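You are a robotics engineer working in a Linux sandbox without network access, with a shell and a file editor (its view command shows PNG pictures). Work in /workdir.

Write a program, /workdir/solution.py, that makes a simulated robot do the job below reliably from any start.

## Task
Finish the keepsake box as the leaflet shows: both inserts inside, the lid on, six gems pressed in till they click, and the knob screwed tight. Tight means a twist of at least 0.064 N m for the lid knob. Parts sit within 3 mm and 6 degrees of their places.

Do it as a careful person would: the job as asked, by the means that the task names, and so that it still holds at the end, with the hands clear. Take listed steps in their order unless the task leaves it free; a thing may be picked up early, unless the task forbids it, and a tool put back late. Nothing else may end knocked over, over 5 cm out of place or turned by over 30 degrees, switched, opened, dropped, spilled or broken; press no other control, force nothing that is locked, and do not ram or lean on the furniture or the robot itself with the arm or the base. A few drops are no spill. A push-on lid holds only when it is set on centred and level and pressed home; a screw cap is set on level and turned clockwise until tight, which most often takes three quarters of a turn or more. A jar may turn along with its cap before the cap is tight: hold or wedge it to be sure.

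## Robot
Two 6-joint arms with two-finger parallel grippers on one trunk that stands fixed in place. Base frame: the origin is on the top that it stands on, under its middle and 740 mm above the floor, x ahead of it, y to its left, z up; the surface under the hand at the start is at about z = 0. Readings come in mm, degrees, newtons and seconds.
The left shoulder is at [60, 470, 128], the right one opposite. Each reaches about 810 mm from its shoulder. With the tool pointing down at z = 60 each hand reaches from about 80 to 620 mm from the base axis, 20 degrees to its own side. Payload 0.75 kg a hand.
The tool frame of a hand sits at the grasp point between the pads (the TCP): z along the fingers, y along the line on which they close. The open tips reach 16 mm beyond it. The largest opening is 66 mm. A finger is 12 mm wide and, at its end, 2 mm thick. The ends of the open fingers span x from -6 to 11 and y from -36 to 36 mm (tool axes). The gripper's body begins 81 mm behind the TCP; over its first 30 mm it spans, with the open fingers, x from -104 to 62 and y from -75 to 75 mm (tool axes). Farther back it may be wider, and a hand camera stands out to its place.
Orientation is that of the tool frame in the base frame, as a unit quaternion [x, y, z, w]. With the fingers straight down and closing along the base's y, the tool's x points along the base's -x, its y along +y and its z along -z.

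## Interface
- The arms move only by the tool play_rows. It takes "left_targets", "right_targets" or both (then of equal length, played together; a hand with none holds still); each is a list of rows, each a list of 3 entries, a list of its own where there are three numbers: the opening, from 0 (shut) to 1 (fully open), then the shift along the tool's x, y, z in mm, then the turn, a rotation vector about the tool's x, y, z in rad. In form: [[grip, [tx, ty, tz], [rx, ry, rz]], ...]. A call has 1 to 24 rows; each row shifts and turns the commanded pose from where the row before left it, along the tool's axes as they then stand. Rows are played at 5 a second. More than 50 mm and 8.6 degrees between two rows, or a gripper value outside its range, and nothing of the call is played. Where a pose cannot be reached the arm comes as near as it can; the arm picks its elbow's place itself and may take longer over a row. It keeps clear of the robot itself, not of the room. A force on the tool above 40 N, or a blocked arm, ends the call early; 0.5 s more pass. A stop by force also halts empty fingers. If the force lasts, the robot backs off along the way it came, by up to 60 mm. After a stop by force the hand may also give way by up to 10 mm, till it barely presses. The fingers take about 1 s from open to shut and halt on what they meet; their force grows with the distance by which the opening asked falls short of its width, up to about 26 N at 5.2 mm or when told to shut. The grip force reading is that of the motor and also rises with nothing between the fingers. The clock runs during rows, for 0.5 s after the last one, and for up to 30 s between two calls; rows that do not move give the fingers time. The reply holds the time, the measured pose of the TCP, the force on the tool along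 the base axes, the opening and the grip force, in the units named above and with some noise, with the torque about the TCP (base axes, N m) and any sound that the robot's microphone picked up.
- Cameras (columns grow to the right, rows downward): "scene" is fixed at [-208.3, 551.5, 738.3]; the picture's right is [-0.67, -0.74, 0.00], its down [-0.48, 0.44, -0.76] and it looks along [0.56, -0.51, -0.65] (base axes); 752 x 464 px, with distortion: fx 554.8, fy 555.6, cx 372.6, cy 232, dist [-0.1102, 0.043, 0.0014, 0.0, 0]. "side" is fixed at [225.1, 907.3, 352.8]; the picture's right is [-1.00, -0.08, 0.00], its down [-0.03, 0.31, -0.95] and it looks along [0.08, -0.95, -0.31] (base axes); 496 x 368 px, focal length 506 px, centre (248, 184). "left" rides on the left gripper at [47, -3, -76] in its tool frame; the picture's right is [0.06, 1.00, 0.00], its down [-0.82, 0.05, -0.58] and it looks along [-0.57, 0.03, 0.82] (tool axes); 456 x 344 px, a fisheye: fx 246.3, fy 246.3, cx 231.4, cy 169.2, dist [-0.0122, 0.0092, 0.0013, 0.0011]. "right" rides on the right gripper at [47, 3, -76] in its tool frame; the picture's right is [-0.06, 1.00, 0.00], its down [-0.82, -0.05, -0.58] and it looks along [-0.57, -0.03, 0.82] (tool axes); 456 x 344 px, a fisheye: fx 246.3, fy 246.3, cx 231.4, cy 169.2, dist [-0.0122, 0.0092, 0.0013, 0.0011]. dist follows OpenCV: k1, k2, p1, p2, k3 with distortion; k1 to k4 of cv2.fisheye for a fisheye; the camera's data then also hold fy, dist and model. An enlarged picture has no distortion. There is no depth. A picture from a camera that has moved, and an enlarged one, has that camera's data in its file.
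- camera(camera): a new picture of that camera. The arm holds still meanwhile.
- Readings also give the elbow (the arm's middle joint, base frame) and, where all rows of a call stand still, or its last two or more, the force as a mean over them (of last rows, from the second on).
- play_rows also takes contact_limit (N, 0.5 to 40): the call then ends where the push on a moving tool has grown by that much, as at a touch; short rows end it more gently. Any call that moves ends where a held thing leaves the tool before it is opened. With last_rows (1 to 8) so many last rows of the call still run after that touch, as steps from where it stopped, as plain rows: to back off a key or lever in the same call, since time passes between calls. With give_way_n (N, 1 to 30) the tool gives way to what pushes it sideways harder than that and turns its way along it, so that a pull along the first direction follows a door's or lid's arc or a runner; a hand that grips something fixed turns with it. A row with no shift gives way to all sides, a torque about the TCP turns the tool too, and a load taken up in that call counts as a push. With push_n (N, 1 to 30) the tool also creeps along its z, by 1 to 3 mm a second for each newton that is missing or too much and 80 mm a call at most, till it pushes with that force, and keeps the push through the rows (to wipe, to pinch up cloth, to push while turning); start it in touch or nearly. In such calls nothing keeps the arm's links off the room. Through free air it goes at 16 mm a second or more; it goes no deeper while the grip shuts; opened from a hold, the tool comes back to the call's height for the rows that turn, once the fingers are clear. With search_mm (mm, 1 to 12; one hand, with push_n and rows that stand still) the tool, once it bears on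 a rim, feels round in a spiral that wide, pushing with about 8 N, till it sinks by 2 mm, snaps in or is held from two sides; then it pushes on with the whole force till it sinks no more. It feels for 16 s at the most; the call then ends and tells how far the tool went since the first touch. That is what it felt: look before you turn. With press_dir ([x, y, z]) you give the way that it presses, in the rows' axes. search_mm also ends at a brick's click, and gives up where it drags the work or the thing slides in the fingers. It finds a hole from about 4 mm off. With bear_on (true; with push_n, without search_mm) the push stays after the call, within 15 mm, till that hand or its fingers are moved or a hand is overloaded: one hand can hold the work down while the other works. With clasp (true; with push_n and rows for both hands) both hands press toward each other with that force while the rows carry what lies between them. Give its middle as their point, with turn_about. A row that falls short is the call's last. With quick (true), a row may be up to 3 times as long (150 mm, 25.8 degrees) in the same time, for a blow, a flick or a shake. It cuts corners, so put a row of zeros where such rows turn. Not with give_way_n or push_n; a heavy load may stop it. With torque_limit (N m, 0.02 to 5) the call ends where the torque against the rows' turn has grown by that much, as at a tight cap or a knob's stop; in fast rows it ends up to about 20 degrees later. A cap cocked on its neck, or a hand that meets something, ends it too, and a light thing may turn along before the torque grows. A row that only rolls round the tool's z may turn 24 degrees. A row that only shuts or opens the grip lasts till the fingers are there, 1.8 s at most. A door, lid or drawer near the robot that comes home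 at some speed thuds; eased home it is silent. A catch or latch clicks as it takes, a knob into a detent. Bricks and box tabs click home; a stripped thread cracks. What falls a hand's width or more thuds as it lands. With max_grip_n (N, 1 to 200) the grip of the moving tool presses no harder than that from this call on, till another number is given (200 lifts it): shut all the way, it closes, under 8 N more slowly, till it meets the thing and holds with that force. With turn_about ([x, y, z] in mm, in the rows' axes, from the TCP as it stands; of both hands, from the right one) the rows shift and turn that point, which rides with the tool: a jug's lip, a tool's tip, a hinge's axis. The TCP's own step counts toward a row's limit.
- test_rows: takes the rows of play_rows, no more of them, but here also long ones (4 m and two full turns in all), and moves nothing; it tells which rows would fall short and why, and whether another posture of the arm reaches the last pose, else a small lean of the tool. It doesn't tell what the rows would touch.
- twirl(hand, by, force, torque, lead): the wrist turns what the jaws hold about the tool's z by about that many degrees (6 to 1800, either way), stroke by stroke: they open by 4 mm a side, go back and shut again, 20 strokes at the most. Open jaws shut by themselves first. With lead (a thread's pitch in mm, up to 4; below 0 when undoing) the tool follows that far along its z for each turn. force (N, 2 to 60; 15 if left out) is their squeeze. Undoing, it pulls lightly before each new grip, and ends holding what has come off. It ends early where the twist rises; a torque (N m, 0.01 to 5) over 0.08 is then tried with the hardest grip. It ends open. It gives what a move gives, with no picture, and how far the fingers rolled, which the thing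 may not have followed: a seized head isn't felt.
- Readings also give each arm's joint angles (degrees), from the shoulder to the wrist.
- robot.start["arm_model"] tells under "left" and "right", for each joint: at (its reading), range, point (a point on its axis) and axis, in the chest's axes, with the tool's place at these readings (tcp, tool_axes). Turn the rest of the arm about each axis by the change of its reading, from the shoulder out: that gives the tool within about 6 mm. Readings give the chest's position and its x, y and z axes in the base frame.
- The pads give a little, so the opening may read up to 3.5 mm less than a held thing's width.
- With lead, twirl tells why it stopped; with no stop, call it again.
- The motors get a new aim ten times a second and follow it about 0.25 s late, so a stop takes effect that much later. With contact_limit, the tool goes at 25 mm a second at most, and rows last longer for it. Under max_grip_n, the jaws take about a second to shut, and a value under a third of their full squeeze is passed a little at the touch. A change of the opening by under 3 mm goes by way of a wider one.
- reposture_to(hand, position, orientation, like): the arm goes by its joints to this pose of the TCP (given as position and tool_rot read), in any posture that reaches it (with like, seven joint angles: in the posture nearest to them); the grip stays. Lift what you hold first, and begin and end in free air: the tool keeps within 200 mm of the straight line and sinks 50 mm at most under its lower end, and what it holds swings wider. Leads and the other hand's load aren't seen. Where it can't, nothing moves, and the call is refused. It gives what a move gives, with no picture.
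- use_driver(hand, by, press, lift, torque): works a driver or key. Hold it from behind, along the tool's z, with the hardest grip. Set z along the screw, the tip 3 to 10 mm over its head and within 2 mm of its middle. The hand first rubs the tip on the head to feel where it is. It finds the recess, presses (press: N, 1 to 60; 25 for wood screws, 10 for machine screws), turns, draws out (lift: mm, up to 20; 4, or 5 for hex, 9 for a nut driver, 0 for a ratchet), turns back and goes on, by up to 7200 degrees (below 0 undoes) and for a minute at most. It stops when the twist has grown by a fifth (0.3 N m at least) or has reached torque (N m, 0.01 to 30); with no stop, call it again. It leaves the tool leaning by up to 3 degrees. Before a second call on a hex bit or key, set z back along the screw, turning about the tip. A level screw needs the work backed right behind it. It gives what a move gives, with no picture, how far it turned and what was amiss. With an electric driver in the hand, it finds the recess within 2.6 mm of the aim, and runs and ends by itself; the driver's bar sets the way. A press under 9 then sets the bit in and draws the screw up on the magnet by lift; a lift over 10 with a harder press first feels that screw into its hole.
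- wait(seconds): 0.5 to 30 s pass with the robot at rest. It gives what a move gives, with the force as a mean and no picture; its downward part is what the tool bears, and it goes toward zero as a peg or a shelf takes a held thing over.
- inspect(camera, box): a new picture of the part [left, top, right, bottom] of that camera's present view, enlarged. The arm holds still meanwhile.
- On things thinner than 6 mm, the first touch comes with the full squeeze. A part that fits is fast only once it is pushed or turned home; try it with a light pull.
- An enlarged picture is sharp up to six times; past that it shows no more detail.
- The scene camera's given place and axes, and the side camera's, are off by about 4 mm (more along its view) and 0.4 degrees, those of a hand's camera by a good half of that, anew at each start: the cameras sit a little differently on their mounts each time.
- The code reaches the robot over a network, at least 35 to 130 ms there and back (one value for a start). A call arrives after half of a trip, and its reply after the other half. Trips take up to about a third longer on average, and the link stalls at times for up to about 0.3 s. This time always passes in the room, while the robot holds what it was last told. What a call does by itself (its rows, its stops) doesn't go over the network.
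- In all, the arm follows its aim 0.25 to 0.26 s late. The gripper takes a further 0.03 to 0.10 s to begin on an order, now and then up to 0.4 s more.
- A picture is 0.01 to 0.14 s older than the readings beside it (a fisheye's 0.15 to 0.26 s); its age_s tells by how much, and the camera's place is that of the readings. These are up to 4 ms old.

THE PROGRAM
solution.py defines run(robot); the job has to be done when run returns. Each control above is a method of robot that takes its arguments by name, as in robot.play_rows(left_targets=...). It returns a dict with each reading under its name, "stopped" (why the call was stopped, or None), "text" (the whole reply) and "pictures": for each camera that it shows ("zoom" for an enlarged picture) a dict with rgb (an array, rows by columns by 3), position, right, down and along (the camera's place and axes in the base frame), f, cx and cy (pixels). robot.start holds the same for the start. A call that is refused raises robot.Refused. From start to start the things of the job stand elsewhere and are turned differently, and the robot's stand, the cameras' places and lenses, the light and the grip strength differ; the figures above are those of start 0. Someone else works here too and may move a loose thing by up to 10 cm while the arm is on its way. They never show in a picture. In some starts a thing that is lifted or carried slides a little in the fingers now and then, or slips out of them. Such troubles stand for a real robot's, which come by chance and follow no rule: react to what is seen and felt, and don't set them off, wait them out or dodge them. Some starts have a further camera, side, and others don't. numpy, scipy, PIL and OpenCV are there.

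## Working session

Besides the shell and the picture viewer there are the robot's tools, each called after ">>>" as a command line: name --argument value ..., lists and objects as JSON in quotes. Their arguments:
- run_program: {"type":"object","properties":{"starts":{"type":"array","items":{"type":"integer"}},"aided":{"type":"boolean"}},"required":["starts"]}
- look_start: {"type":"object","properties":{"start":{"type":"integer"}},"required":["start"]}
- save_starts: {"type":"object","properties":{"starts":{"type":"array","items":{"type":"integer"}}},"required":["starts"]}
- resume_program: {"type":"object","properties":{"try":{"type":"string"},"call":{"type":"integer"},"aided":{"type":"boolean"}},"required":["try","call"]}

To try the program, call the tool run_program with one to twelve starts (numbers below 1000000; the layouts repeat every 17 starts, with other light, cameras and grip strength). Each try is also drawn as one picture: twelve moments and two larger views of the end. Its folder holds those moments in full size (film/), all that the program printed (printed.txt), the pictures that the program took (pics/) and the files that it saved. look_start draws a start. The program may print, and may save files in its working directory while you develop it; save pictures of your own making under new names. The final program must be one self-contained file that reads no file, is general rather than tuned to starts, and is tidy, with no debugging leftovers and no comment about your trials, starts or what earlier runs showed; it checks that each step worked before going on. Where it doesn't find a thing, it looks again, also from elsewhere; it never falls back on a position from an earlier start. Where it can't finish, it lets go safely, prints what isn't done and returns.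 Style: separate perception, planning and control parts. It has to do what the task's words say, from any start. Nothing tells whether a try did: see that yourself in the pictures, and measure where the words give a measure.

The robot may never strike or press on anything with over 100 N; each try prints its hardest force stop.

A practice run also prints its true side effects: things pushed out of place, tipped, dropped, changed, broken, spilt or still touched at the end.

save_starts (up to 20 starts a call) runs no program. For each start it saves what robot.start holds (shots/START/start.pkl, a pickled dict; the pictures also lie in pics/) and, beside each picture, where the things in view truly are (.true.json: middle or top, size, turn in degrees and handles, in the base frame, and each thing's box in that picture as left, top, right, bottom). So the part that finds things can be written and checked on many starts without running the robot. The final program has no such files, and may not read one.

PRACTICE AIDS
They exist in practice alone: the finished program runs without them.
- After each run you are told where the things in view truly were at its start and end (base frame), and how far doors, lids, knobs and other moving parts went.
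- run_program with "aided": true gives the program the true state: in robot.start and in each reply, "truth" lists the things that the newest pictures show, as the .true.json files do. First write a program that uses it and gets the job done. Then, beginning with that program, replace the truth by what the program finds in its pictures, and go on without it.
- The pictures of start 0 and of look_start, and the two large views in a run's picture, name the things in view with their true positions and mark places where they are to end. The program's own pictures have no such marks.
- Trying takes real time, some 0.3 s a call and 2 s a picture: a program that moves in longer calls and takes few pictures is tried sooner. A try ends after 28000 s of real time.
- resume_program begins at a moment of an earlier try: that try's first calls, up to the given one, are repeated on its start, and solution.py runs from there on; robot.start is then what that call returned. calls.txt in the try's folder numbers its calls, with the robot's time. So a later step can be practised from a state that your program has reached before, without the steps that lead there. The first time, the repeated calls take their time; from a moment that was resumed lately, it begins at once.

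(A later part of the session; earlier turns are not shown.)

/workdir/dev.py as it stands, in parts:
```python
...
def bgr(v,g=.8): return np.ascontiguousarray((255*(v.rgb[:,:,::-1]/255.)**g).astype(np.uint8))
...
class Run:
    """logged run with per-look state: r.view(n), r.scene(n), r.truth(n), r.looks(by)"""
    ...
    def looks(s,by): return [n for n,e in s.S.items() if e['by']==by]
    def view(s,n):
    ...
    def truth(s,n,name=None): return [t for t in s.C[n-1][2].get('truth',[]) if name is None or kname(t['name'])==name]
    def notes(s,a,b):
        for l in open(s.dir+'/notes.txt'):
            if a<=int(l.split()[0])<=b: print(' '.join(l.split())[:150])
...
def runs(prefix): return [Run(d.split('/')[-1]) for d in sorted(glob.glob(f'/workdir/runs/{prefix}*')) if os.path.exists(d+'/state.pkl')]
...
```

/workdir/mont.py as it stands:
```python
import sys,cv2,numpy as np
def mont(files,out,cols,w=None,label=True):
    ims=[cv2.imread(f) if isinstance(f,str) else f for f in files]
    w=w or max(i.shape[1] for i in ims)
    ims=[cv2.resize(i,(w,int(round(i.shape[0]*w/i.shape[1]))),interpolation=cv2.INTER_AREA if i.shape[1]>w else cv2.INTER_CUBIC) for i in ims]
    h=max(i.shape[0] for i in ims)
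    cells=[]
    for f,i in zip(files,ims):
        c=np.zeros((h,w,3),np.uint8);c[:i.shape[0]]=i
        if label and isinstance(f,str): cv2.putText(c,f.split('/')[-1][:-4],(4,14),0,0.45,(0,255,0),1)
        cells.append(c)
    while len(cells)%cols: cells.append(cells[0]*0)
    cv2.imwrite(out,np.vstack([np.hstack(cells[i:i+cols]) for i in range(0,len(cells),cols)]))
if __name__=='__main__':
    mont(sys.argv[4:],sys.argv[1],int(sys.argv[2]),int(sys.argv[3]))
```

>>> run_program --starts '[119,120,121,122,124,126,129,131]' --aided true

```text
start 119: the program ran to its end; ended at 675 s after 295 calls; force stops 0; side effects: none; picture: runs/022_start119/film.png
truly, at the start (base frame, mm): ring insert middle [264.0, 269.0, 20.0], turned -128.0 degrees; earring insert middle [213.0, -136.0, 19.0], turned 92.0 degrees; keepsake box lid middle [393.0, 331.0, 20.0], turned 109.0 degrees; oval gem middle [527.0, -203.0, 6.0], turned -135.0 degrees; oval gem middle [295.0, -22.0, 14.0], turned 38.0 degrees; square gem middle [210.0, -290.0, 14.0], turned -93.0 degrees; square gem middle [474.0, -224.0, 14.0], turned -24.0 degrees; round gem middle [229.0, 3.0, 14.0], turned -153.0 degrees; round gem middle [330.0, -104.0, 14.0], turned -132.0 degrees; lid knob middle [334.0, -392.0, 14.0], turned -29.0 degrees; yellow oval gem middle [320.0, -173.0, 14.0], turned -70.0 degrees; red square gem middle [265.0, -228.0, 14.0], turned -70.0 degrees; keepsake box middle [370.0, 37.0, 28.0], turned -90.0 degrees; keepsake box project board middle [350.0, 37.0, 4.0], turned -90.0 degrees; keepsake box leaflet middle [600.0, 37.0, 133.0], turned -90.0 degrees; pink t-shirt middle [326.0, 577.0, 32.0], its own corners (two of the hem, then the upper outer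 ends) [[240.0, 562.0, 2.0], [318.0, 581.0, 1.0], [374.0, 478.0, 1.0], [269.0, 650.0, 1.0]], the middle of its top edge [415.0, 549.0, 2.0], 20% lying open
truly, at the end (base frame, mm): ring insert middle [375.0, 91.0, 26.0], turned -89.0 degrees; earring insert middle [304.0, -51.0, 27.0], turned 75.0 degrees; keepsake box lid middle [393.0, 331.0, 20.0], turned 109.0 degrees; oval gem middle [527.0, -203.0, 6.0], turned -135.0 degrees; oval gem middle [290.0, -21.0, 14.0], turned 36.0 degrees; square gem middle [210.0, -290.0, 14.0], turned -93.0 degrees; square gem middle [474.0, -224.0, 14.0], turned -24.0 degrees; round gem middle [229.0, 3.0, 14.0], turned -153.0 degrees; round gem middle [336.0, -110.0, 14.0], turned -130.0 degrees; lid knob middle [334.0, -392.0, 14.0], turned -29.0 degrees; red square gem middle [265.0, -228.0, 14.0], turned -70.0 degrees; pink t-shirt middle [326.0, 577.0, 32.0], its own corners (two of the hem, then the upper outer ends) [[240.0, 562.0, 2.0], [318.0, 581.0, 1.0], [374.0, 478.0, 1.0], [269.0, 650.0, 1.0]], the middle of its top edge [415.0, 549.0, 2.0], 20% lying open; yellow oval gem middle [320.0, -173.0, 14.0], turned -70.0 degrees; keepsake box middle [376.0, 40.0, 28.0], turned -89.0 degrees; keepsake box project board middle [350.0, 37.0, 4.0], turned -90.0 degrees
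Fitting the earring insert: injected drop at [289. -53. 116.].
Fitting the earring insert: no hand can take the earring insert where it lies.
Fitting the earring insert: no hand can take the earring insert where it lies.
Fitting the earring insert: the fingers missed the earring insert.
Fitting the earring insert: the earring insert isn't where it was.
Fitting the earring insert: the fingers missed the earring insert.
Fitting the earring insert: the fingers missed the earring insert.
Not done: the earring insert, the lid, the left oval gem, the right oval gem, the left square gem, the right square gem, the left round gem, the right round gem, the knob.

start 120: the program ran to its end; ended at 663 s after 269 calls; force stops 0; side effects: none; picture: runs/022_start120/film.png
truly, at the start (base frame, mm): ring insert middle [278.0, 351.0, 20.0], turned 105.0 degrees; earring insert middle [167.0, -109.0, 16.0], turned 33.0 degrees; keepsake box lid middle [499.0, 360.0, 20.0], turned -1.0 degrees; oval gem middle [435.0, 14.0, 14.0], turned -30.0 degrees; oval gem middle [465.0, -88.0, 14.0], turned -12.0 degrees; square gem middle [294.0, -3.0, 14.0], turned 54.0 degrees; square gem middle [348.0, -74.0, 14.0], turned 145.0 degrees; round gem middle [239.0, 81.0, 14.0], turned 105.0 degrees; round gem middle [484.0, -263.0, 14.0], turned 2.0 degrees; lid knob middle [227.0, -10.0, 22.0], turned -21.0 degrees; yellow oval gem middle [320.0, -123.0, 14.0], turned -70.0 degrees; red square gem middle [265.0, -178.0, 14.0], turned -70.0 degrees; keepsake box middle [370.0, 87.0, 28.0], turned -90.0 degrees; keepsake box project board middle [350.0, 87.0, 4.0], turned -90.0 degrees; keepsake box leaflet middle [600.0, 87.0, 133.0], turned -90.0 degrees
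truly, at the end (base frame, mm): ring insert middle [370.0, 139.0, 26.0], turned 90.0 degrees; earring insert middle [310.0, 8.0, 27.0], turned -79.0 degrees; keepsake box lid middle [499.0, 360.0, 20.0], turned -1.0 degrees; oval gem middle [435.0, 14.0, 14.0], turned -30.0 degrees; oval gem middle [465.0, -88.0, 14.0], turned -12.0 degrees; square gem middle [294.0, -3.0, 14.0], turned 54.0 degrees; square gem middle [348.0, -74.0, 14.0], turned 145.0 degrees; round gem middle [239.0, 81.0, 14.0], turned 105.0 degrees; round gem middle [484.0, -263.0, 14.0], turned 2.0 degrees; lid knob middle [227.0, -10.0, 22.0], turned -21.0 degrees; red square gem middle [265.0, -178.0, 14.0], turned -70.0 degrees; pink t-shirt middle [326.0, 627.0, 32.0], its own corners (two of the hem, then the upper outer ends) [[240.0, 612.0, 2.0], [317.0, 631.0, 1.0], [374.0, 528.0, 1.0], [269.0, 700.0, 1.0]], the middle of its top edge [415.0, 599.0, 2.0], 20% lying open; yellow oval gem middle [320.0, -123.0, 14.0], turned -70.0 degrees; keepsake box middle [370.0, 88.0, 28.0], turned -90.0 degrees; keepsake box project board middle [350.0, 87.0, 4.0], turned -90.0 degrees
Fitting the earring insert: injected drop at [314.  23. 118.].
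Fitting the earring insert: no hand can take the earring insert where it lies.
Fitting the earring insert: no hand can take the earring insert where it lies.
Fitting the earring insert: the earring insert isn't where it was.
Fitting the earring insert: no hand can take the earring insert where it lies.
Fitting the earring insert: no hand can take the earring insert where it lies.
Fitting the earring insert: the earring insert isn't where it was.
Not done: the earring insert, the lid, the left oval gem, the right oval gem, the left square gem, the right square gem, the left round gem, the right round gem, the knob.

start 121: the program ran to its end; ended at 669 s after 290 calls; force stops 0; side effects: none; picture: runs/022_start121/film.png
truly, at the start (base frame, mm): ring insert middle [224.0, 361.0, 20.0], turned 116.0 degrees; earring insert middle [186.0, -42.0, 19.0], turned 149.0 degrees; keepsake box lid middle [356.0, 384.0, 20.0], turned -74.0 degrees; oval gem middle [207.0, 269.0, 14.0], turned -180.0 degrees; oval gem middle [281.0, -292.0, 6.0], turned -41.0 degrees; square gem middle [96.0, -134.0, 6.0], turned 106.0 degrees; square gem middle [431.0, -258.0, 14.0], turned 49.0 degrees; round gem middle [421.0, 181.0, 14.0], turned 112.0 degrees; round gem middle [460.0, -185.0, 6.0], turned -171.0 degrees; lid knob middle [110.0, 87.0, 14.0], turned 93.0 degrees; keepsake box middle [320.0, 87.0, 28.0], turned -90.0 degrees; yellow oval gem middle [270.0, -123.0, 14.0], turned -70.0 degrees; keepsake box project board middle [300.0, 87.0, 4.0], turned -90.0 degrees; red square gem middle [215.0, -178.0, 14.0], turned -70.0 degrees; keepsake box leaflet middle [555.0, 90.0, 133.0], turned -91.0 degrees
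truly, at the end (base frame, mm): ring insert middle [321.0, 140.0, 26.0], turned 89.0 degrees; earring insert middle [319.0, 36.0, 25.0], turned -91.0 degrees; keepsake box lid middle [263.0, 185.0, 20.0], turned -96.0 degrees; oval gem middle [207.0, 269.0, 14.0], turned -180.0 degrees; oval gem middle [281.0, -292.0, 6.0], turned -41.0 degrees; square gem middle [96.0, -134.0, 6.0], turned 106.0 degrees; square gem middle [431.0, -258.0, 14.0], turned 49.0 degrees; round gem middle [421.0, 181.0, 14.0], turned 112.0 degrees; round gem middle [460.0, -185.0, 6.0], turned -171.0 degrees; lid knob middle [110.0, 87.0, 14.0], turned 93.0 degrees; pink t-shirt middle [276.0, 627.0, 32.0], its own corners (two of the hem, then the upper outer ends) [[190.0, 612.0, 2.0], [267.0, 631.0, 1.0], [324.0, 528.0, 1.0], [219.0, 700.0, 1.0]], the middle of its top edge [365.0, 599.0, 2.0], 20% lying open; red square gem middle [215.0, -178.0, 14.0], turned -70.0 degrees; yellow oval gem middle [270.0, -123.0, 14.0], turned -70.0 degrees; keepsake box middle [320.0, 88.0, 28.0], turned -91.0 degrees; keepsake box project board middle [300.0, 87.0, 4.0], turned -90.0 degrees
Fitting the lid: injected drop at [275. 188. 115.].
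Fitting the lid: no hand can take the lid where it lies.
Fitting the lid: no hand can take the lid where it lies.
Fitting the lid: no hand can take the lid where it lies.
Fitting the lid: no hand can take the lid where it lies.
Fitting the lid: no hand can take the lid where it lies.
Fitting the lid: no hand can take the lid where it lies.
Not done: the lid, the left oval gem, the right oval gem, the left square gem, the right square gem, the left round gem, the right round gem, the knob.

start 122: the program ran to its end; ended at 593 s after 256 calls; force stops 0; side effects: none; picture: runs/022_start122/film.png
truly, at the start (base frame, mm): ring insert middle [218.0, 71.0, 20.0], turned 63.0 degrees; earring insert middle [264.0, -305.0, 19.0], turned 12.0 degrees; keepsake box lid middle [261.0, 245.0, 20.0], turned -23.0 degrees; oval gem middle [240.0, -166.0, 14.0], turned -29.0 degrees; oval gem middle [221.0, -71.0, 14.0], turned 149.0 degrees; square gem middle [145.0, 21.0, 6.0], turned 132.0 degrees; square gem middle [442.0, -145.0, 14.0], turned -155.0 degrees; round gem middle [115.0, -157.0, 6.0], turned -147.0 degrees; round gem middle [490.0, -276.0, 14.0], turned -92.0 degrees; lid knob middle [342.0, -220.0, 22.0], turned 117.0 degrees; yellow oval gem middle [320.0, -173.0, 14.0], turned -70.0 degrees; red square gem middle [265.0, -228.0, 14.0], turned -70.0 degrees; keepsake box middle [370.0, 37.0, 28.0], turned -90.0 degrees; keepsake box project board middle [350.0, 37.0, 4.0], turned -90.0 degrees; keepsake box leaflet middle [609.0, 1.0, 133.0], turned -90.0 degrees
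truly, at the end (base frame, mm): ring insert middle [370.0, 95.0, 26.0], turned 91.0 degrees; earring insert middle [317.0, -31.0, 19.0], turned 90.0 degrees; keepsake box lid middle [261.0, 245.0, 20.0], turned -23.0 degrees; oval gem middle [240.0, -166.0, 14.0], turned -29.0 degrees; oval gem middle [221.0, -71.0, 14.0], turned 149.0 degrees; square gem middle [145.0, 21.0, 6.0], turned 132.0 degrees; square gem middle [442.0, -145.0, 14.0], turned -155.0 degrees; round gem middle [115.0, -157.0, 6.0], turned -147.0 degrees; round gem middle [490.0, -276.0, 14.0], turned -92.0 degrees; lid knob middle [342.0, -220.0, 22.0], turned 117.0 degrees; red square gem middle [265.0, -228.0, 14.0], turned -70.0 degrees; pink t-shirt middle [326.0, 576.0, 32.0], its own corners (two of the hem, then the upper outer ends) [[241.0, 562.0, 2.0], [318.0, 580.0, 1.0], [374.0, 478.0, 1.0], [269.0, 650.0, 1.0]], the middle of its top edge [416.0, 549.0, 2.0], 20% lying open; yellow oval gem middle [320.0, -173.0, 14.0], turned -70.0 degrees; keepsake box middle [370.0, 43.0, 28.0], turned -90.0 degrees; keepsake box project board middle [350.0, 37.0, 4.0], turned -90.0 degrees
Fitting the earring insert: injected drop at [325. -30. 114.].
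Fitting the earring insert: no hand can take the earring insert where it lies.
Fitting the earring insert: no hand can take the earring insert where it lies.
Fitting the earring insert: no hand can take the earring insert where it lies.
Fitting the earring insert: no hand can take the earring insert where it lies.
Fitting the earring insert: no hand can take the earring insert where it lies.
Fitting the earring insert: no hand can take the earring insert where it lies.
Not done: the earring insert, the lid, the left oval gem, the right oval gem, the left square gem, the right square gem, the left round gem, the right round gem, the knob.

start 124: the program ran to its end; ended at 611 s after 257 calls; force stops 0; side effects: none; picture: runs/022_start124/film.png
truly, at the start (base frame, mm): ring insert middle [226.0, 63.0, 20.0], turned -74.0 degrees; earring insert middle [428.0, -386.0, 16.0], turned -2.0 degrees; keepsake box lid middle [433.0, 272.0, 20.0], turned 93.0 degrees; oval gem middle [275.0, -133.0, 14.0], turned -15.0 degrees; oval gem middle [243.0, -347.0, 14.0], turned -30.0 degrees; square gem middle [131.0, -57.0, 6.0], turned -3.0 degrees; square gem middle [432.0, 8.0, 14.0], turned 11.0 degrees; round gem middle [510.0, -293.0, 6.0], turned 135.0 degrees; round gem middle [556.0, -279.0, 6.0], turned 110.0 degrees; lid knob middle [417.0, -452.0, 14.0], turned -130.0 degrees; yellow oval gem middle [320.0, -223.0, 14.0], turned -70.0 degrees; red square gem middle [265.0, -278.0, 14.0], turned -70.0 degrees; keepsake box middle [370.0, -13.0, 28.0], turned -90.0 degrees; keepsake box project board middle [350.0, -13.0, 4.0], turned -90.0 degrees; keepsake box leaflet middle [602.0, 12.0, 133.0], turned -90.0 degrees
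truly, at the end (base frame, mm): ring insert middle [371.0, 40.0, 26.0], turned -91.0 degrees; earring insert middle [305.0, -94.0, 31.0], turned 82.0 degrees; keepsake box lid middle [433.0, 272.0, 20.0], turned 93.0 degrees; oval gem middle [275.0, -133.0, 14.0], turned -15.0 degrees; oval gem middle [243.0, -347.0, 14.0], turned -30.0 degrees; square gem middle [131.0, -57.0, 6.0], turned -3.0 degrees; square gem middle [432.0, 8.0, 14.0], turned 11.0 degrees; round gem middle [510.0, -293.0, 6.0], turned 135.0 degrees; round gem middle [556.0, -279.0, 6.0], turned 110.0 degrees; lid knob middle [417.0, -452.0, 14.0], turned -130.0 degrees; red square gem middle [265.0, -278.0, 14.0], turned -70.0 degrees; pink t-shirt middle [326.0, 527.0, 32.0], its own corners (two of the hem, then the upper outer ends) [[240.0, 512.0, 2.0], [318.0, 531.0, 1.0], [374.0, 428.0, 1.0], [269.0, 600.0, 1.0]], the middle of its top edge [415.0, 499.0, 2.0], 20% lying open; yellow oval gem middle [320.0, -223.0, 14.0], turned -70.0 degrees
Fitting the earring insert: injected drop at [330. -97. 113.].
Fitting the earring insert: what was taken for the earring insert is something else.
Fitting the earring insert: what was taken for the earring insert is something else.
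Fitting the earring insert: what was taken for the earring insert is something else.
Fitting the earring insert: what was taken for the earring insert is something else.
Fitting the earring insert: what was taken for the earring insert is something else.
Fitting the earring insert: what was taken for the earring insert is something else.
Not done: the earring insert, the lid, the left oval gem, the right oval gem, the left square gem, the right square gem, the left round gem, the right round gem, the knob.

start 126: the program ran to its end; ended at 714 s after 304 calls; force stops 0; side effects: none; picture: runs/022_start126/film.png
truly, at the start (base frame, mm): ring insert middle [206.0, 394.0, 20.0], turned 38.0 degrees; earring insert middle [188.0, -282.0, 18.0], turned -139.0 degrees; keepsake box lid middle [354.0, 370.0, 20.0], turned -77.0 degrees; oval gem middle [155.0, 43.0, 14.0], turned 65.0 degrees; oval gem middle [247.0, -22.0, 14.0], turned -111.0 degrees; square gem middle [171.0, -202.0, 14.0], turned -30.0 degrees; square gem middle [197.0, 167.0, 14.0], turned 166.0 degrees; round gem middle [444.0, -251.0, 14.0], turned -178.0 degrees; round gem middle [254.0, 55.0, 14.0], turned 19.0 degrees; lid knob middle [344.0, -151.0, 22.0], turned -166.0 degrees; pink t-shirt middle [276.0, 626.0, 32.0], its own corners (two of the hem, then the upper outer ends) [[191.0, 612.0, 2.0], [268.0, 630.0, 1.0], [324.0, 528.0, 1.0], [219.0, 700.0, 1.0]], the middle of its top edge [366.0, 599.0, 2.0], 20% lying open; red square gem middle [215.0, -178.0, 14.0], turned -70.0 degrees; yellow oval gem middle [270.0, -123.0, 14.0], turned -70.0 degrees
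truly, at the end (base frame, mm): ring insert middle [322.0, 142.0, 26.0], turned -89.0 degrees; earring insert middle [322.0, 39.0, 25.0], turned 91.0 degrees; keepsake box lid middle [263.0, 166.0, 20.0], turned -90.0 degrees; oval gem middle [155.0, 43.0, 14.0], turned 65.0 degrees; oval gem middle [247.0, -22.0, 14.0], turned -111.0 degrees; square gem middle [171.0, -202.0, 14.0], turned -30.0 degrees; square gem middle [197.0, 167.0, 14.0], turned 166.0 degrees; round gem middle [444.0, -251.0, 14.0], turned -178.0 degrees; round gem middle [280.0, 16.0, 14.0], turned 19.0 degrees; lid knob middle [344.0, -151.0, 22.0], turned -165.0 degrees; pink t-shirt middle [276.0, 626.0, 32.0], its own corners (two of the hem, then the upper outer ends) [[191.0, 612.0, 2.0], [268.0, 630.0, 1.0], [324.0, 528.0, 1.0], [219.0, 700.0, 1.0]], the middle of its top edge [366.0, 599.0, 2.0], 20% lying open; red square gem middle [215.0, -178.0, 14.0], turned -70.0 degrees; yellow oval gem middle [270.0, -123.0, 14.0], turned -70.0 degrees; keepsake box middle [322.0, 91.0, 28.0], turned -90.0 degrees; keepsake box project board middle [300.0, 87.0, 4.0], turned -90.0 degrees
Fitting the lid: injected drop at [278. 160. 101.].
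Fitting the lid: no hand can take the lid where it lies.
Fitting the lid: no hand can take the lid where it lies.
Fitting the lid: no hand can take the lid where it lies.
Fitting the lid: no hand can take the lid where it lies.
Fitting the lid: no hand can take the lid where it lies.
Fitting the lid: no hand can take the lid where it lies.
Not done: the lid, the left oval gem, the right oval gem, the left square gem, the right square gem, the left round gem, the right round gem, the knob.

start 129: the program ran to its end; ended at 2281 s after 943 calls; force stops 0; side effects: none; picture: runs/022_start129/film.png
truly, at the start (base frame, mm): ring insert middle [182.0, 256.0, 20.0], turned 105.0 degrees; earring insert middle [402.0, 15.0, 19.0], turned -97.0 degrees; keepsake box lid middle [302.0, 386.0, 20.0], turned 88.0 degrees; oval gem middle [316.0, -269.0, 14.0], turned -3.0 degrees; oval gem middle [160.0, -168.0, 14.0], turned 2.0 degrees; square gem middle [396.0, -130.0, 14.0], turned -47.0 degrees; square gem middle [265.0, -188.0, 14.0], turned 70.0 degrees; round gem middle [294.0, -346.0, 6.0], turned 23.0 degrees; round gem middle [171.0, 99.0, 14.0], turned -83.0 degrees; lid knob middle [446.0, -271.0, 22.0], turned 152.0 degrees; keepsake box middle [320.0, 87.0, 28.0], turned -90.0 degrees; keepsake box project board middle [300.0, 87.0, 4.0], turned -90.0 degrees; yellow oval gem middle [270.0, -123.0, 14.0], turned -70.0 degrees; red square gem middle [215.0, -178.0, 14.0], turned -70.0 degrees; keepsake box leaflet middle [559.0, 72.0, 133.0], turned -91.0 degrees; pink t-shirt middle [276.0, 627.0, 32.0], its own corners (two of the hem, then the upper outer ends) [[190.0, 612.0, 2.0], [267.0, 631.0, 1.0], [324.0, 528.0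, 1.0], [219.0, 700.0, 1.0]], the middle of its top edge [365.0, 599.0, 2.0], 20% lying open
truly, at the end (base frame, mm): ring insert middle [319.0, 139.0, 26.0], turned 90.0 degrees; earring insert middle [321.0, 36.0, 25.0], turned 91.0 degrees; keepsake box lid middle [320.0, 87.0, 54.0], turned 91.0 degrees; oval gem middle [266.0, 7.0, 16.0], turned -7.0 degrees; oval gem middle [320.0, 123.0, 64.0], turned 90.0 degrees; square gem middle [320.0, 149.0, 64.0], turned -89.0 degrees; square gem middle [321.0, 25.0, 64.0], turned -89.0 degrees; round gem middle [321.0, 0.0, 64.0], turned 66.0 degrees; round gem middle [319.0, 174.0, 64.0], turned -86.0 degrees; lid knob middle [320.0, 87.0, 71.0], turned 171.0 degrees; pink t-shirt middle [276.0, 627.0, 29.0], its own corners (two of the hem, then the upper outer ends) [[190.0, 612.0, 2.0], [267.0, 631.0, 2.0], [324.0, 528.0, 1.0], [219.0, 700.0, 1.0]], the middle of its top edge [366.0, 598.0, 2.0], 21% lying open; red square gem middle [215.0, -178.0, 14.0], turned -70.0 degrees; yellow oval gem middle [270.0, -123.0, 14.0], turned -70.0 degrees; keepsake box middle [320.0, 87.0, 28.0], turned -89.0 degrees; keepsake box project board middle [300.0, 87.0, 4.0], turned -90.0 degrees
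Fitting the earring insert: injected drop at [288.  19. 113.].
Fitting the right oval gem: injected drop at [308.  41. 111.].
Fitting the right oval gem: no hand can take the oval gem where it lies.
Fitting the right oval gem: no hand can take the oval gem where it lies.
Fitting the right oval gem: no hand can take the oval gem where it lies.
Fitting the right oval gem: the oval gem isn't where it was.
Fitting the right oval gem: no hand can take the oval gem where it lies.
Fitting the right oval gem: what was taken for the oval gem is something else.
Fitting the knob: injected drop at [344.  81. 122.].
Not done: the right oval gem.

start 131: the program ran to its end; ended at 2251 s after 958 calls; force stops 0; side effects: none; picture: runs/022_start131/film.png
truly, at the start (base frame, mm): ring insert middle [167.0, 309.0, 20.0], turned 57.0 degrees; earring insert middle [230.0, -280.0, 18.0], turned -10.0 degrees; keepsake box lid middle [400.0, 263.0, 20.0], turned -87.0 degrees; oval gem middle [309.0, 249.0, 14.0], turned 93.0 degrees; oval gem middle [409.0, -84.0, 14.0], turned -84.0 degrees; square gem middle [271.0, -194.0, 14.0], turned 61.0 degrees; square gem middle [184.0, -102.0, 14.0], turned 21.0 degrees; round gem middle [316.0, -54.0, 14.0], turned 162.0 degrees; round gem middle [173.0, -201.0, 14.0], turned 38.0 degrees; lid knob middle [397.0, -133.0, 22.0], turned 111.0 degrees; yellow oval gem middle [270.0, -123.0, 14.0], turned -70.0 degrees; keepsake box middle [320.0, 87.0, 28.0], turned -90.0 degrees; red square gem middle [215.0, -178.0, 14.0], turned -70.0 degrees; keepsake box project board middle [300.0, 87.0, 4.0], turned -90.0 degrees; keepsake box leaflet middle [550.0, 87.0, 133.0], turned -90.0 degrees
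truly, at the end (base frame, mm): ring insert middle [323.0, 144.0, 26.0], turned 88.0 degrees; earring insert middle [320.0, 42.0, 25.0], turned -92.0 degrees; keepsake box lid middle [320.0, 92.0, 54.0], turned -92.0 degrees; oval gem middle [322.0, 128.0, 64.0], turned 88.0 degrees; oval gem middle [319.0, 56.0, 64.0], turned -92.0 degrees; square gem middle [318.0, 30.0, 64.0], turned -1.0 degrees; square gem middle [323.0, 154.0, 64.0], turned -92.0 degrees; round gem middle [324.0, 179.0, 64.0], turned -6.0 degrees; round gem middle [317.0, 5.0, 64.0], turned 52.0 degrees; lid knob middle [320.0, 92.0, 71.0], turned -115.0 degrees; pink t-shirt middle [276.0, 627.0, 32.0], its own corners (two of the hem, then the upper outer ends) [[190.0, 612.0, 2.0], [267.0, 631.0, 1.0], [324.0, 528.0, 1.0], [219.0, 700.0, 1.0]], the middle of its top edge [365.0, 599.0, 2.0], 20% lying open; red square gem middle [215.0, -178.0, 14.0], turned -70.0 degrees; yellow oval gem middle [270.0, -123.0, 14.0], turned -70.0 degrees; keepsake box middle [320.0, 92.0, 28.0], turned -92.0 degrees; keepsake box project board middle [300.0, 87.0, 4.0], turned -90.0 degrees
Fitting the ring insert: injected drop at [228. 208. 115.].
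Fitting the earring insert: the earring insert isn't in its seat.
Fitting the earring insert: the earring insert isn't in its seat.
Fitting the left oval gem: the oval gem isn't in its seat.
Fitting the left round gem: injected drop at [319. 146. 113.].
Fitting the knob: injected drop at [254.  50. 115.].
The keepsake box is finished.
```

```bash
cd /workdir; export OMP_NUM_THREADS=1 && grep -h "slipped" runs/01[0-9]*/printed.txt runs/02[01]*/printed.txt | sed 's/.*: //' | sort | uniq -c; grep -l "slipped" runs/01[0-9]*/printed.txt runs/02[01]*/printed.txt | tr '\n' ' '; cat > t76.py <<'E'
from dev import *
import re
# changes of the hold within one carry
for r in runs('018')+runs('019')+runs('020')+runs('021'):
    L=[' '.join(l.replace('[',' ').replace(']',' ').split()) for l in open(r.dir+'/notes.txt')]
    last=None;o=[]
    for l in L:
        w=l.split()
        if w[1]=='PLAN': last=None;lab=w[3] if w[3] not in('left','right') or 1 else '';lab=' '.join(w[3:5])
        if w[1]=='hold':
            h=np.array(w[2:8],float)
            if last is not None and (np.abs(h-last)[[0,2]].max()>2.5 or abs(h-last)[4]>6): o.append(f'{lab}@{w[0]} {(h-last)[[0,2,4]].round(0)}')
            last=h
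    if o: print(r.name[4:],*o)
E
python3 t76.py | cut -c1-230; python3 - <<'E'
from dev import *
ims=[]
for s in (119,120,121,122,124,126,129):
    r=Run(f'022_start{s}');n0=[int(l.split()[0]) for l in open(r.dir+'/notes.txt') if 'INJECT' in l][1 if s==129 else 0]
    n=[k for k in r.looks('examine') if k>n0][0];im=bgr(r.view(n));cv2.putText(im,f'{s} {n}',(4,20),0,.7,(0,255,0),2);ims.append(im)
    print(s,n,[(t['name'][:6],t['centre'],t['tilt']) for t in r.truth(n) if t['tilt']>3])
mont(ims,'v/a.png',4,300)
E
```

```text
      2 the knob slipped out of the fingers.
      4 the oval gem slipped out of the fingers.
      1 the square gem slipped out of the fingers.
runs/019_start74/printed.txt runs/019_start77/printed.txt runs/020_start101/printed.txt runs/020_start99/printed.txt runs/021_start117/printed.txt runs/021_start118/printed.txt start64 earring insert@140 [ 1.  5. -0.]
start68 earring insert@86 [-0.  4. -0.] lid left@127 [0. 3. 0.]
start74 right oval@256 [-2.  3.  2.] left round@466 [-1. -3.  2.]
start101 earring insert@84 [ 0.  3. -3.]
start85 right square@332 [ 3.  0. -1.]
start87 right square@617 [ 3.  0. -0.]
start92 ring insert@95 [-2.  3.  0.] earring insert@189 [0. 6. 0.]
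start96 right square@409 [ 3.  0. -1.]
start97 left square@352 [ 3.  0. -1.]Traceback (most recent call last):
  File "<stdin>", line 6, in <module>
KeyError: 'tilt'
```

View /workdir/v/a.png

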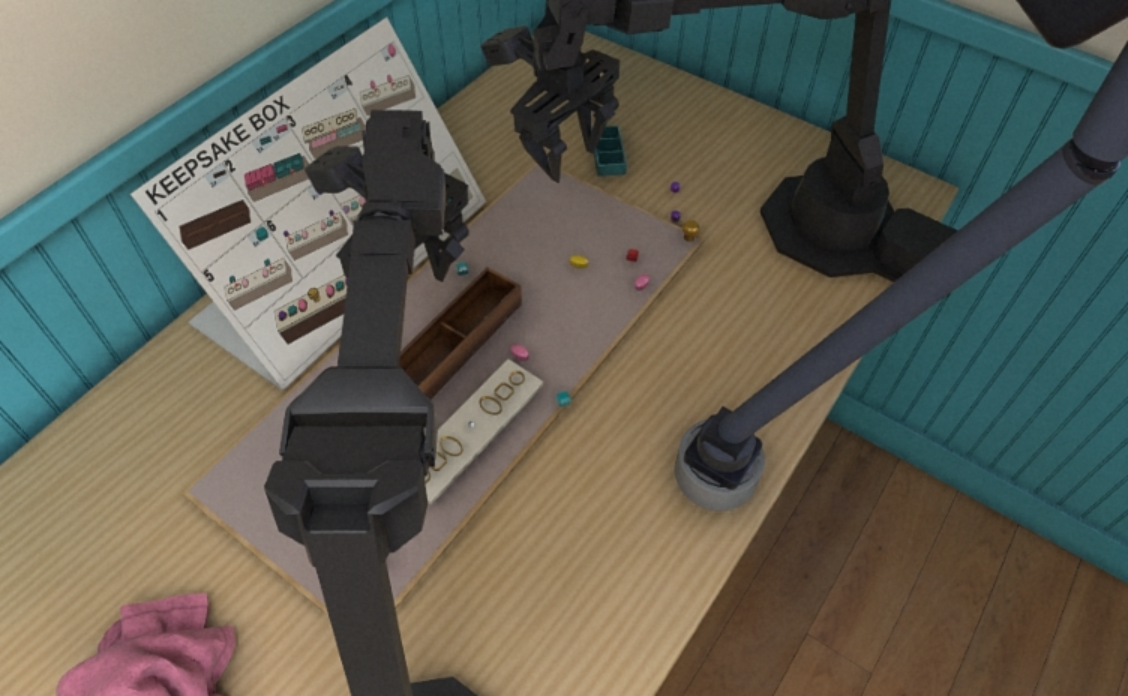

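```bash
cd /workdir && rm -f v/a.png; export OMP_NUM_THREADS=1; python3 - <<'E'
from dev import *
ims=[]
for s in (119,120,121,122,124,126,129):
    r=Run(f'022_start{s}');n0=[int(l.split()[0]) for l in open(r.dir+'/notes.txt') if 'INJECT' in l][1 if s==129 else 0]
    n=[k for k in r.looks('examine') if k>n0][0];im=bgr(r.view(n));cv2.putText(im,f'{s} {n}',(4,20),0,.7,(0,255,0),2);ims.append(im)
    print(s,n,[(t['name'][:6],t['centre'],t['tilt']) for t in r.truth(n) if t.get('tilt',0)>3])
mont(ims,'v/a.png',4,300)
E
for s in 129 131; do grep -A3 "INJECT the knob" runs/022_start$s/notes.txt | cut -c1-120; grep "lies\|PLAN" runs/022_start$s/notes.txt | tail -4| cut -c1-120; done; grep "SEATED? the earring" runs/022_start131/notes.txt; grep -B6 "SETBACK the earring" runs/022_start131/notes.txt | grep "entry\|sunk\|down\|slid" | cut -c1-100
```

```text
119 109 [('earrin', [305.0, -52.0, 27.0], 16)]
120 114 [('earrin', [310.0, 8.0, 27.0], 25)]
121 141 []
122 105 []
124 109 [('earrin', [305.0, -94.0, 31.0], 90)]
126 155 []
129 343 [('earrin', [320.0, 36.0, 25.0], 180), ('oval g', [266.0, 7.0, 16.0], 90)]
766 INJECT the knob 0.74 [343.84  81.43 121.83]
766 SETBACK the knob injected drop at [344.  81. 122.]
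767 route 145 18.50
788 work 0.72 0.64 [315.89  89.6   42.33] -89.36
798 lies [348.83  82.54  67.42] 32.19 8.64
798 PLAN the knob left 180 -27 False 4.91 [397.71  80.54   8.  ] 0.00
823 lies [395.25  77.75  22.5 ] 0.24 -0.48
823 PLAN the knob left 315 0 True 0.05 [315.65  89.08  56.4 ] 0.65
771 INJECT the knob 0.40 [254.31  49.58 115.18]
771 SETBACK the knob injected drop at [254.  50. 115.]
772 route 145 21.31
793 work 0.83 0.69 [319.49  94.81  42.45] 88.87
804 lies [226.52 147.99  18.57] 84.60 119.43
804 PLAN the knob left 270 -57 False 12.66 [217.07 139.14   9.99] 15.00
832 lies [212.75 143.7   22.5 ] 0.11 -1.07
832 PLAN the knob left 300 0 True 0.04 [319.4   93.75  57.  ] 0.43
149 SEATED? the earring insert False [319.0, 47.0, 37.0] 15 -91.00
177 SEATED? the earring insert False [319.0, 47.0, 37.0] 15 -91.00
219 SEATED? the earring insert False [317.0, 42.0, 39.0] 10 -91.00
247 SEATED? the earring insert True [317.0, 42.0, 39.0] 10 -91.00
134 slid [1.14 1.18 1.61 0.11 0.1  0.02]
135 slid [1.25 0.7  0.01 0.11 0.1  0.01]
141 down [ 1.38  0.55  2.71  0.19  0.2  -0.15]
208 slid [ 1.93 -1.03  0.52 -0.46 -0.31  0.17]
209 slid [ 0.71 -1.19  0.49  0.06 -0.31  0.18]
211 down [-0.16 -0.87 -0.98  0.83  0.38  0.04]
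```

View /workdir/v/a.png

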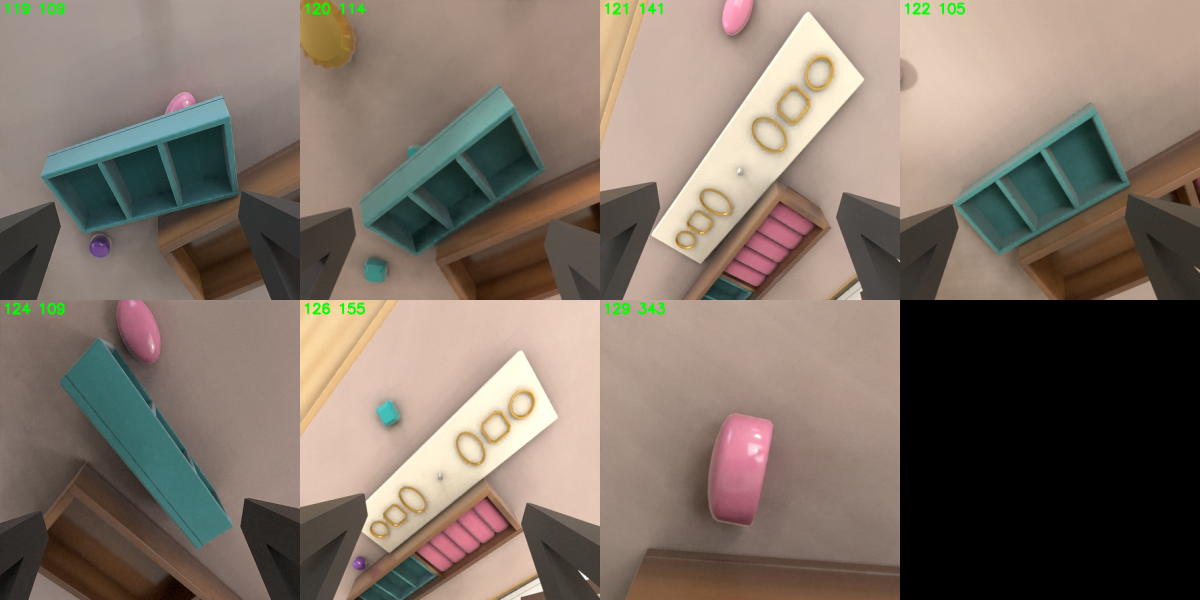

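```bash
cd /workdir && export OMP_NUM_THREADS=1; for k in "ring insert" "earring insert" "lid"; do echo "$k: $(grep -h " examine $k" runs/02[01]*/notes.txt | sed 's/.*t \[//; s/\].*//' | sort -n | tr '\n' ' ')"; done; for s in 119 120 124 129 131; do echo $s $(grep -h " examine earring" runs/022_start$s/notes.txt | awk '{print $1,$6,$7,$8}' | tr '\n' ';'); done; python3 - <<'E'
from dev import *
r=Run('022_start131');r.notes(118,149)
for n in sorted(r.S):
    if 100<n<152: print(n,r.S[n]['by'],r.S[n]['work'][1][:2,3],[t['centre'][:2] for t in r.truth(n,'box')],[t['centre'] for t in r.truth(n,'earring insert')],[t['centre'] for t in r.truth(n,'ring insert')])
E
```

```text
ring insert: 0.61 0.63 0.69 0.7 0.71 0.72 0.72 0.72 0.73 0.73 0.76 0.78 0.78 0.79 0.79 0.8 0.8 0.83 0.83 0.83 0.84 0.84 0.85 0.85 
earring insert: 0.79 0.8 0.81 0.82 0.84 0.85 0.85 0.86 0.86 0.88 0.9 0.91 0.92 0.93 0.95 0.95 0.95 0.95 0.96 0.97 
lid: 0.41 0.83 0.84 0.84 0.85 0.87 0.88 0.89 0.89 0.9 0.91 0.92 0.92 0.92 0.92 0.93 0.93 0.94 0.95 0.96 0.96 0.96 
119 67 [0.84] [0.64] ;109 [0.62] [24.74] ;138 [0.72] [19.25] ;167 [0.57] [0.32] ;207 [0.52] [0.2] ;242 [0.52] [0.21] ;283 [0.53] [0.07] ;
120 67 [0.83] [7.53] ;114 [0.79] [25.19] ;143 [0.77] [24.67] ;173 [0.49] [35.32] ;206 [0.79] [25.04] ;235 [0.78] [25.23] ;265 [0.48] [34.97] ;
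124 65 [0.85] [13.08] ;109 [0.24] [0.03] ;138 [0.27] [0.05] ;167 [0.28] [0.07] ;197 [0.29] [0.04] ;226 [0.27] [0.05] ;255 [0.27] [0.04] ;
129 63 [0.94] [0.27] ;108 [0.52] [0.18] ;
131 111 [0.84] [12.96] ;179 [0.68] [20.26] ;
118 poised 1 0.65 [-0.1 0.02 -0.15]
120 lowered [-0.12 0.32 -0.08 -0.05 -0.03 -0.07]
121 gripped 44.90 46.00
123 fit earring insert 0.72 0.64 259 [ 0.19 0.1 0.24 -0.13 -0.16 0.1 ]
123 hold [ 0.22 0.06 -0.42 -0.1 0.1 -0.18] 44.90
126 fit earring insert 0.84 0.80 259 [ 0.12 -0.08 0.06 0.01 -0.54 0.02]
126 hold [ 0.29 -0.07 -0.5 0.43 0.09 -0.3 ] 44.90
126 fit box 0.70 0.47 170 [ 2.72 5.08 -0.29 -0.21 0.03 0.38]
128 poised 1 0.41 [-0.55 -0.4 0.32]
129 fit earring insert 0.80 0.77 260 [ 0.07 -0.15 0.37 -0.08 -0.55 -0.12]
129 hold [ 0.37 -0.13 -0.89 0.98 0.18 -0.3 ] 44.90
129 fit box 0.69 0.50 349 [-0.26 -0.11 0.5 -0.16 -0.04 -0.15]
129 poised 0 0.39 [-0.44 -0.92 0.35]
130 entry [ 0.05 -0.25 0.59 -0.6 -0.81 0.31]
133 sunk [ 0.49 0.32 -1.42 -0.86 -0.56 0.24]
134 slid [1.14 1.18 1.61 0.11 0.1 0.02]
135 slid [1.25 0.7 0.01 0.11 0.1 0.01]
141 down [ 1.38 0.55 2.71 0.19 0.2 -0.15]
149 tie [0.62 0.6 ] [-2.69 -4.71 0.85] [-1.23 -5.72 0.4 ]
149 seated earring insert [0.4 0.7 0.24 0.34 0.28] 243 [-0.3 1.81 1.21 0. 0.08 -0.07] [0.98 0.63]
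149 SEATED? the earring insert False [319.0, 47.0, 37.0] 15 -91.00
149 SETBACK the earring insert the earring insert isn't in its seat
104 sits [320.25  86.58] [[319.0, 96.0]] [[230.0, -280.0, 18.0]] [[320.0, 148.0, 26.0]]
107 sits [320.25  86.58] [[319.0, 96.0]] [[230.0, -280.0, 18.0]] [[320.0, 148.0, 26.0]]
111 examine [319.31  96.97] [[319.0, 96.0]] [[230.0, -280.0, 18.0]] [[320.0, 148.0, 26.0]]
114 pick [319.31  96.97] [[319.0, 96.0]] [[230.0, -280.0, 18.0]] [[320.0, 148.0, 26.0]]
117 pick [319.31  96.97] [[319.0, 96.0]] [[230.0, -280.0, 18.0]] [[320.0, 148.0, 26.0]]
123 pick [319.31  96.97] [[319.0, 96.0]] [[226.0, -281.0, 54.0]] [[320.0, 148.0, 26.0]]
126 see_work [319.31  96.97] [[319.0, 96.0]] [[272.0, 34.0, 85.0]] [[320.0, 148.0, 26.0]]
129 see_work [322.03 102.05] [[319.0, 96.0]] [[319.0, 55.0, 61.0]] [[320.0, 148.0, 26.0]]
147 sits [321.77 101.94] [[320.0, 96.0]] [[319.0, 47.0, 37.0]] [[321.0, 148.0, 26.0]]
149 sits [321.77 101.94] [[320.0, 96.0]] [[319.0, 47.0, 37.0]] [[321.0, 148.0, 26.0]]
```

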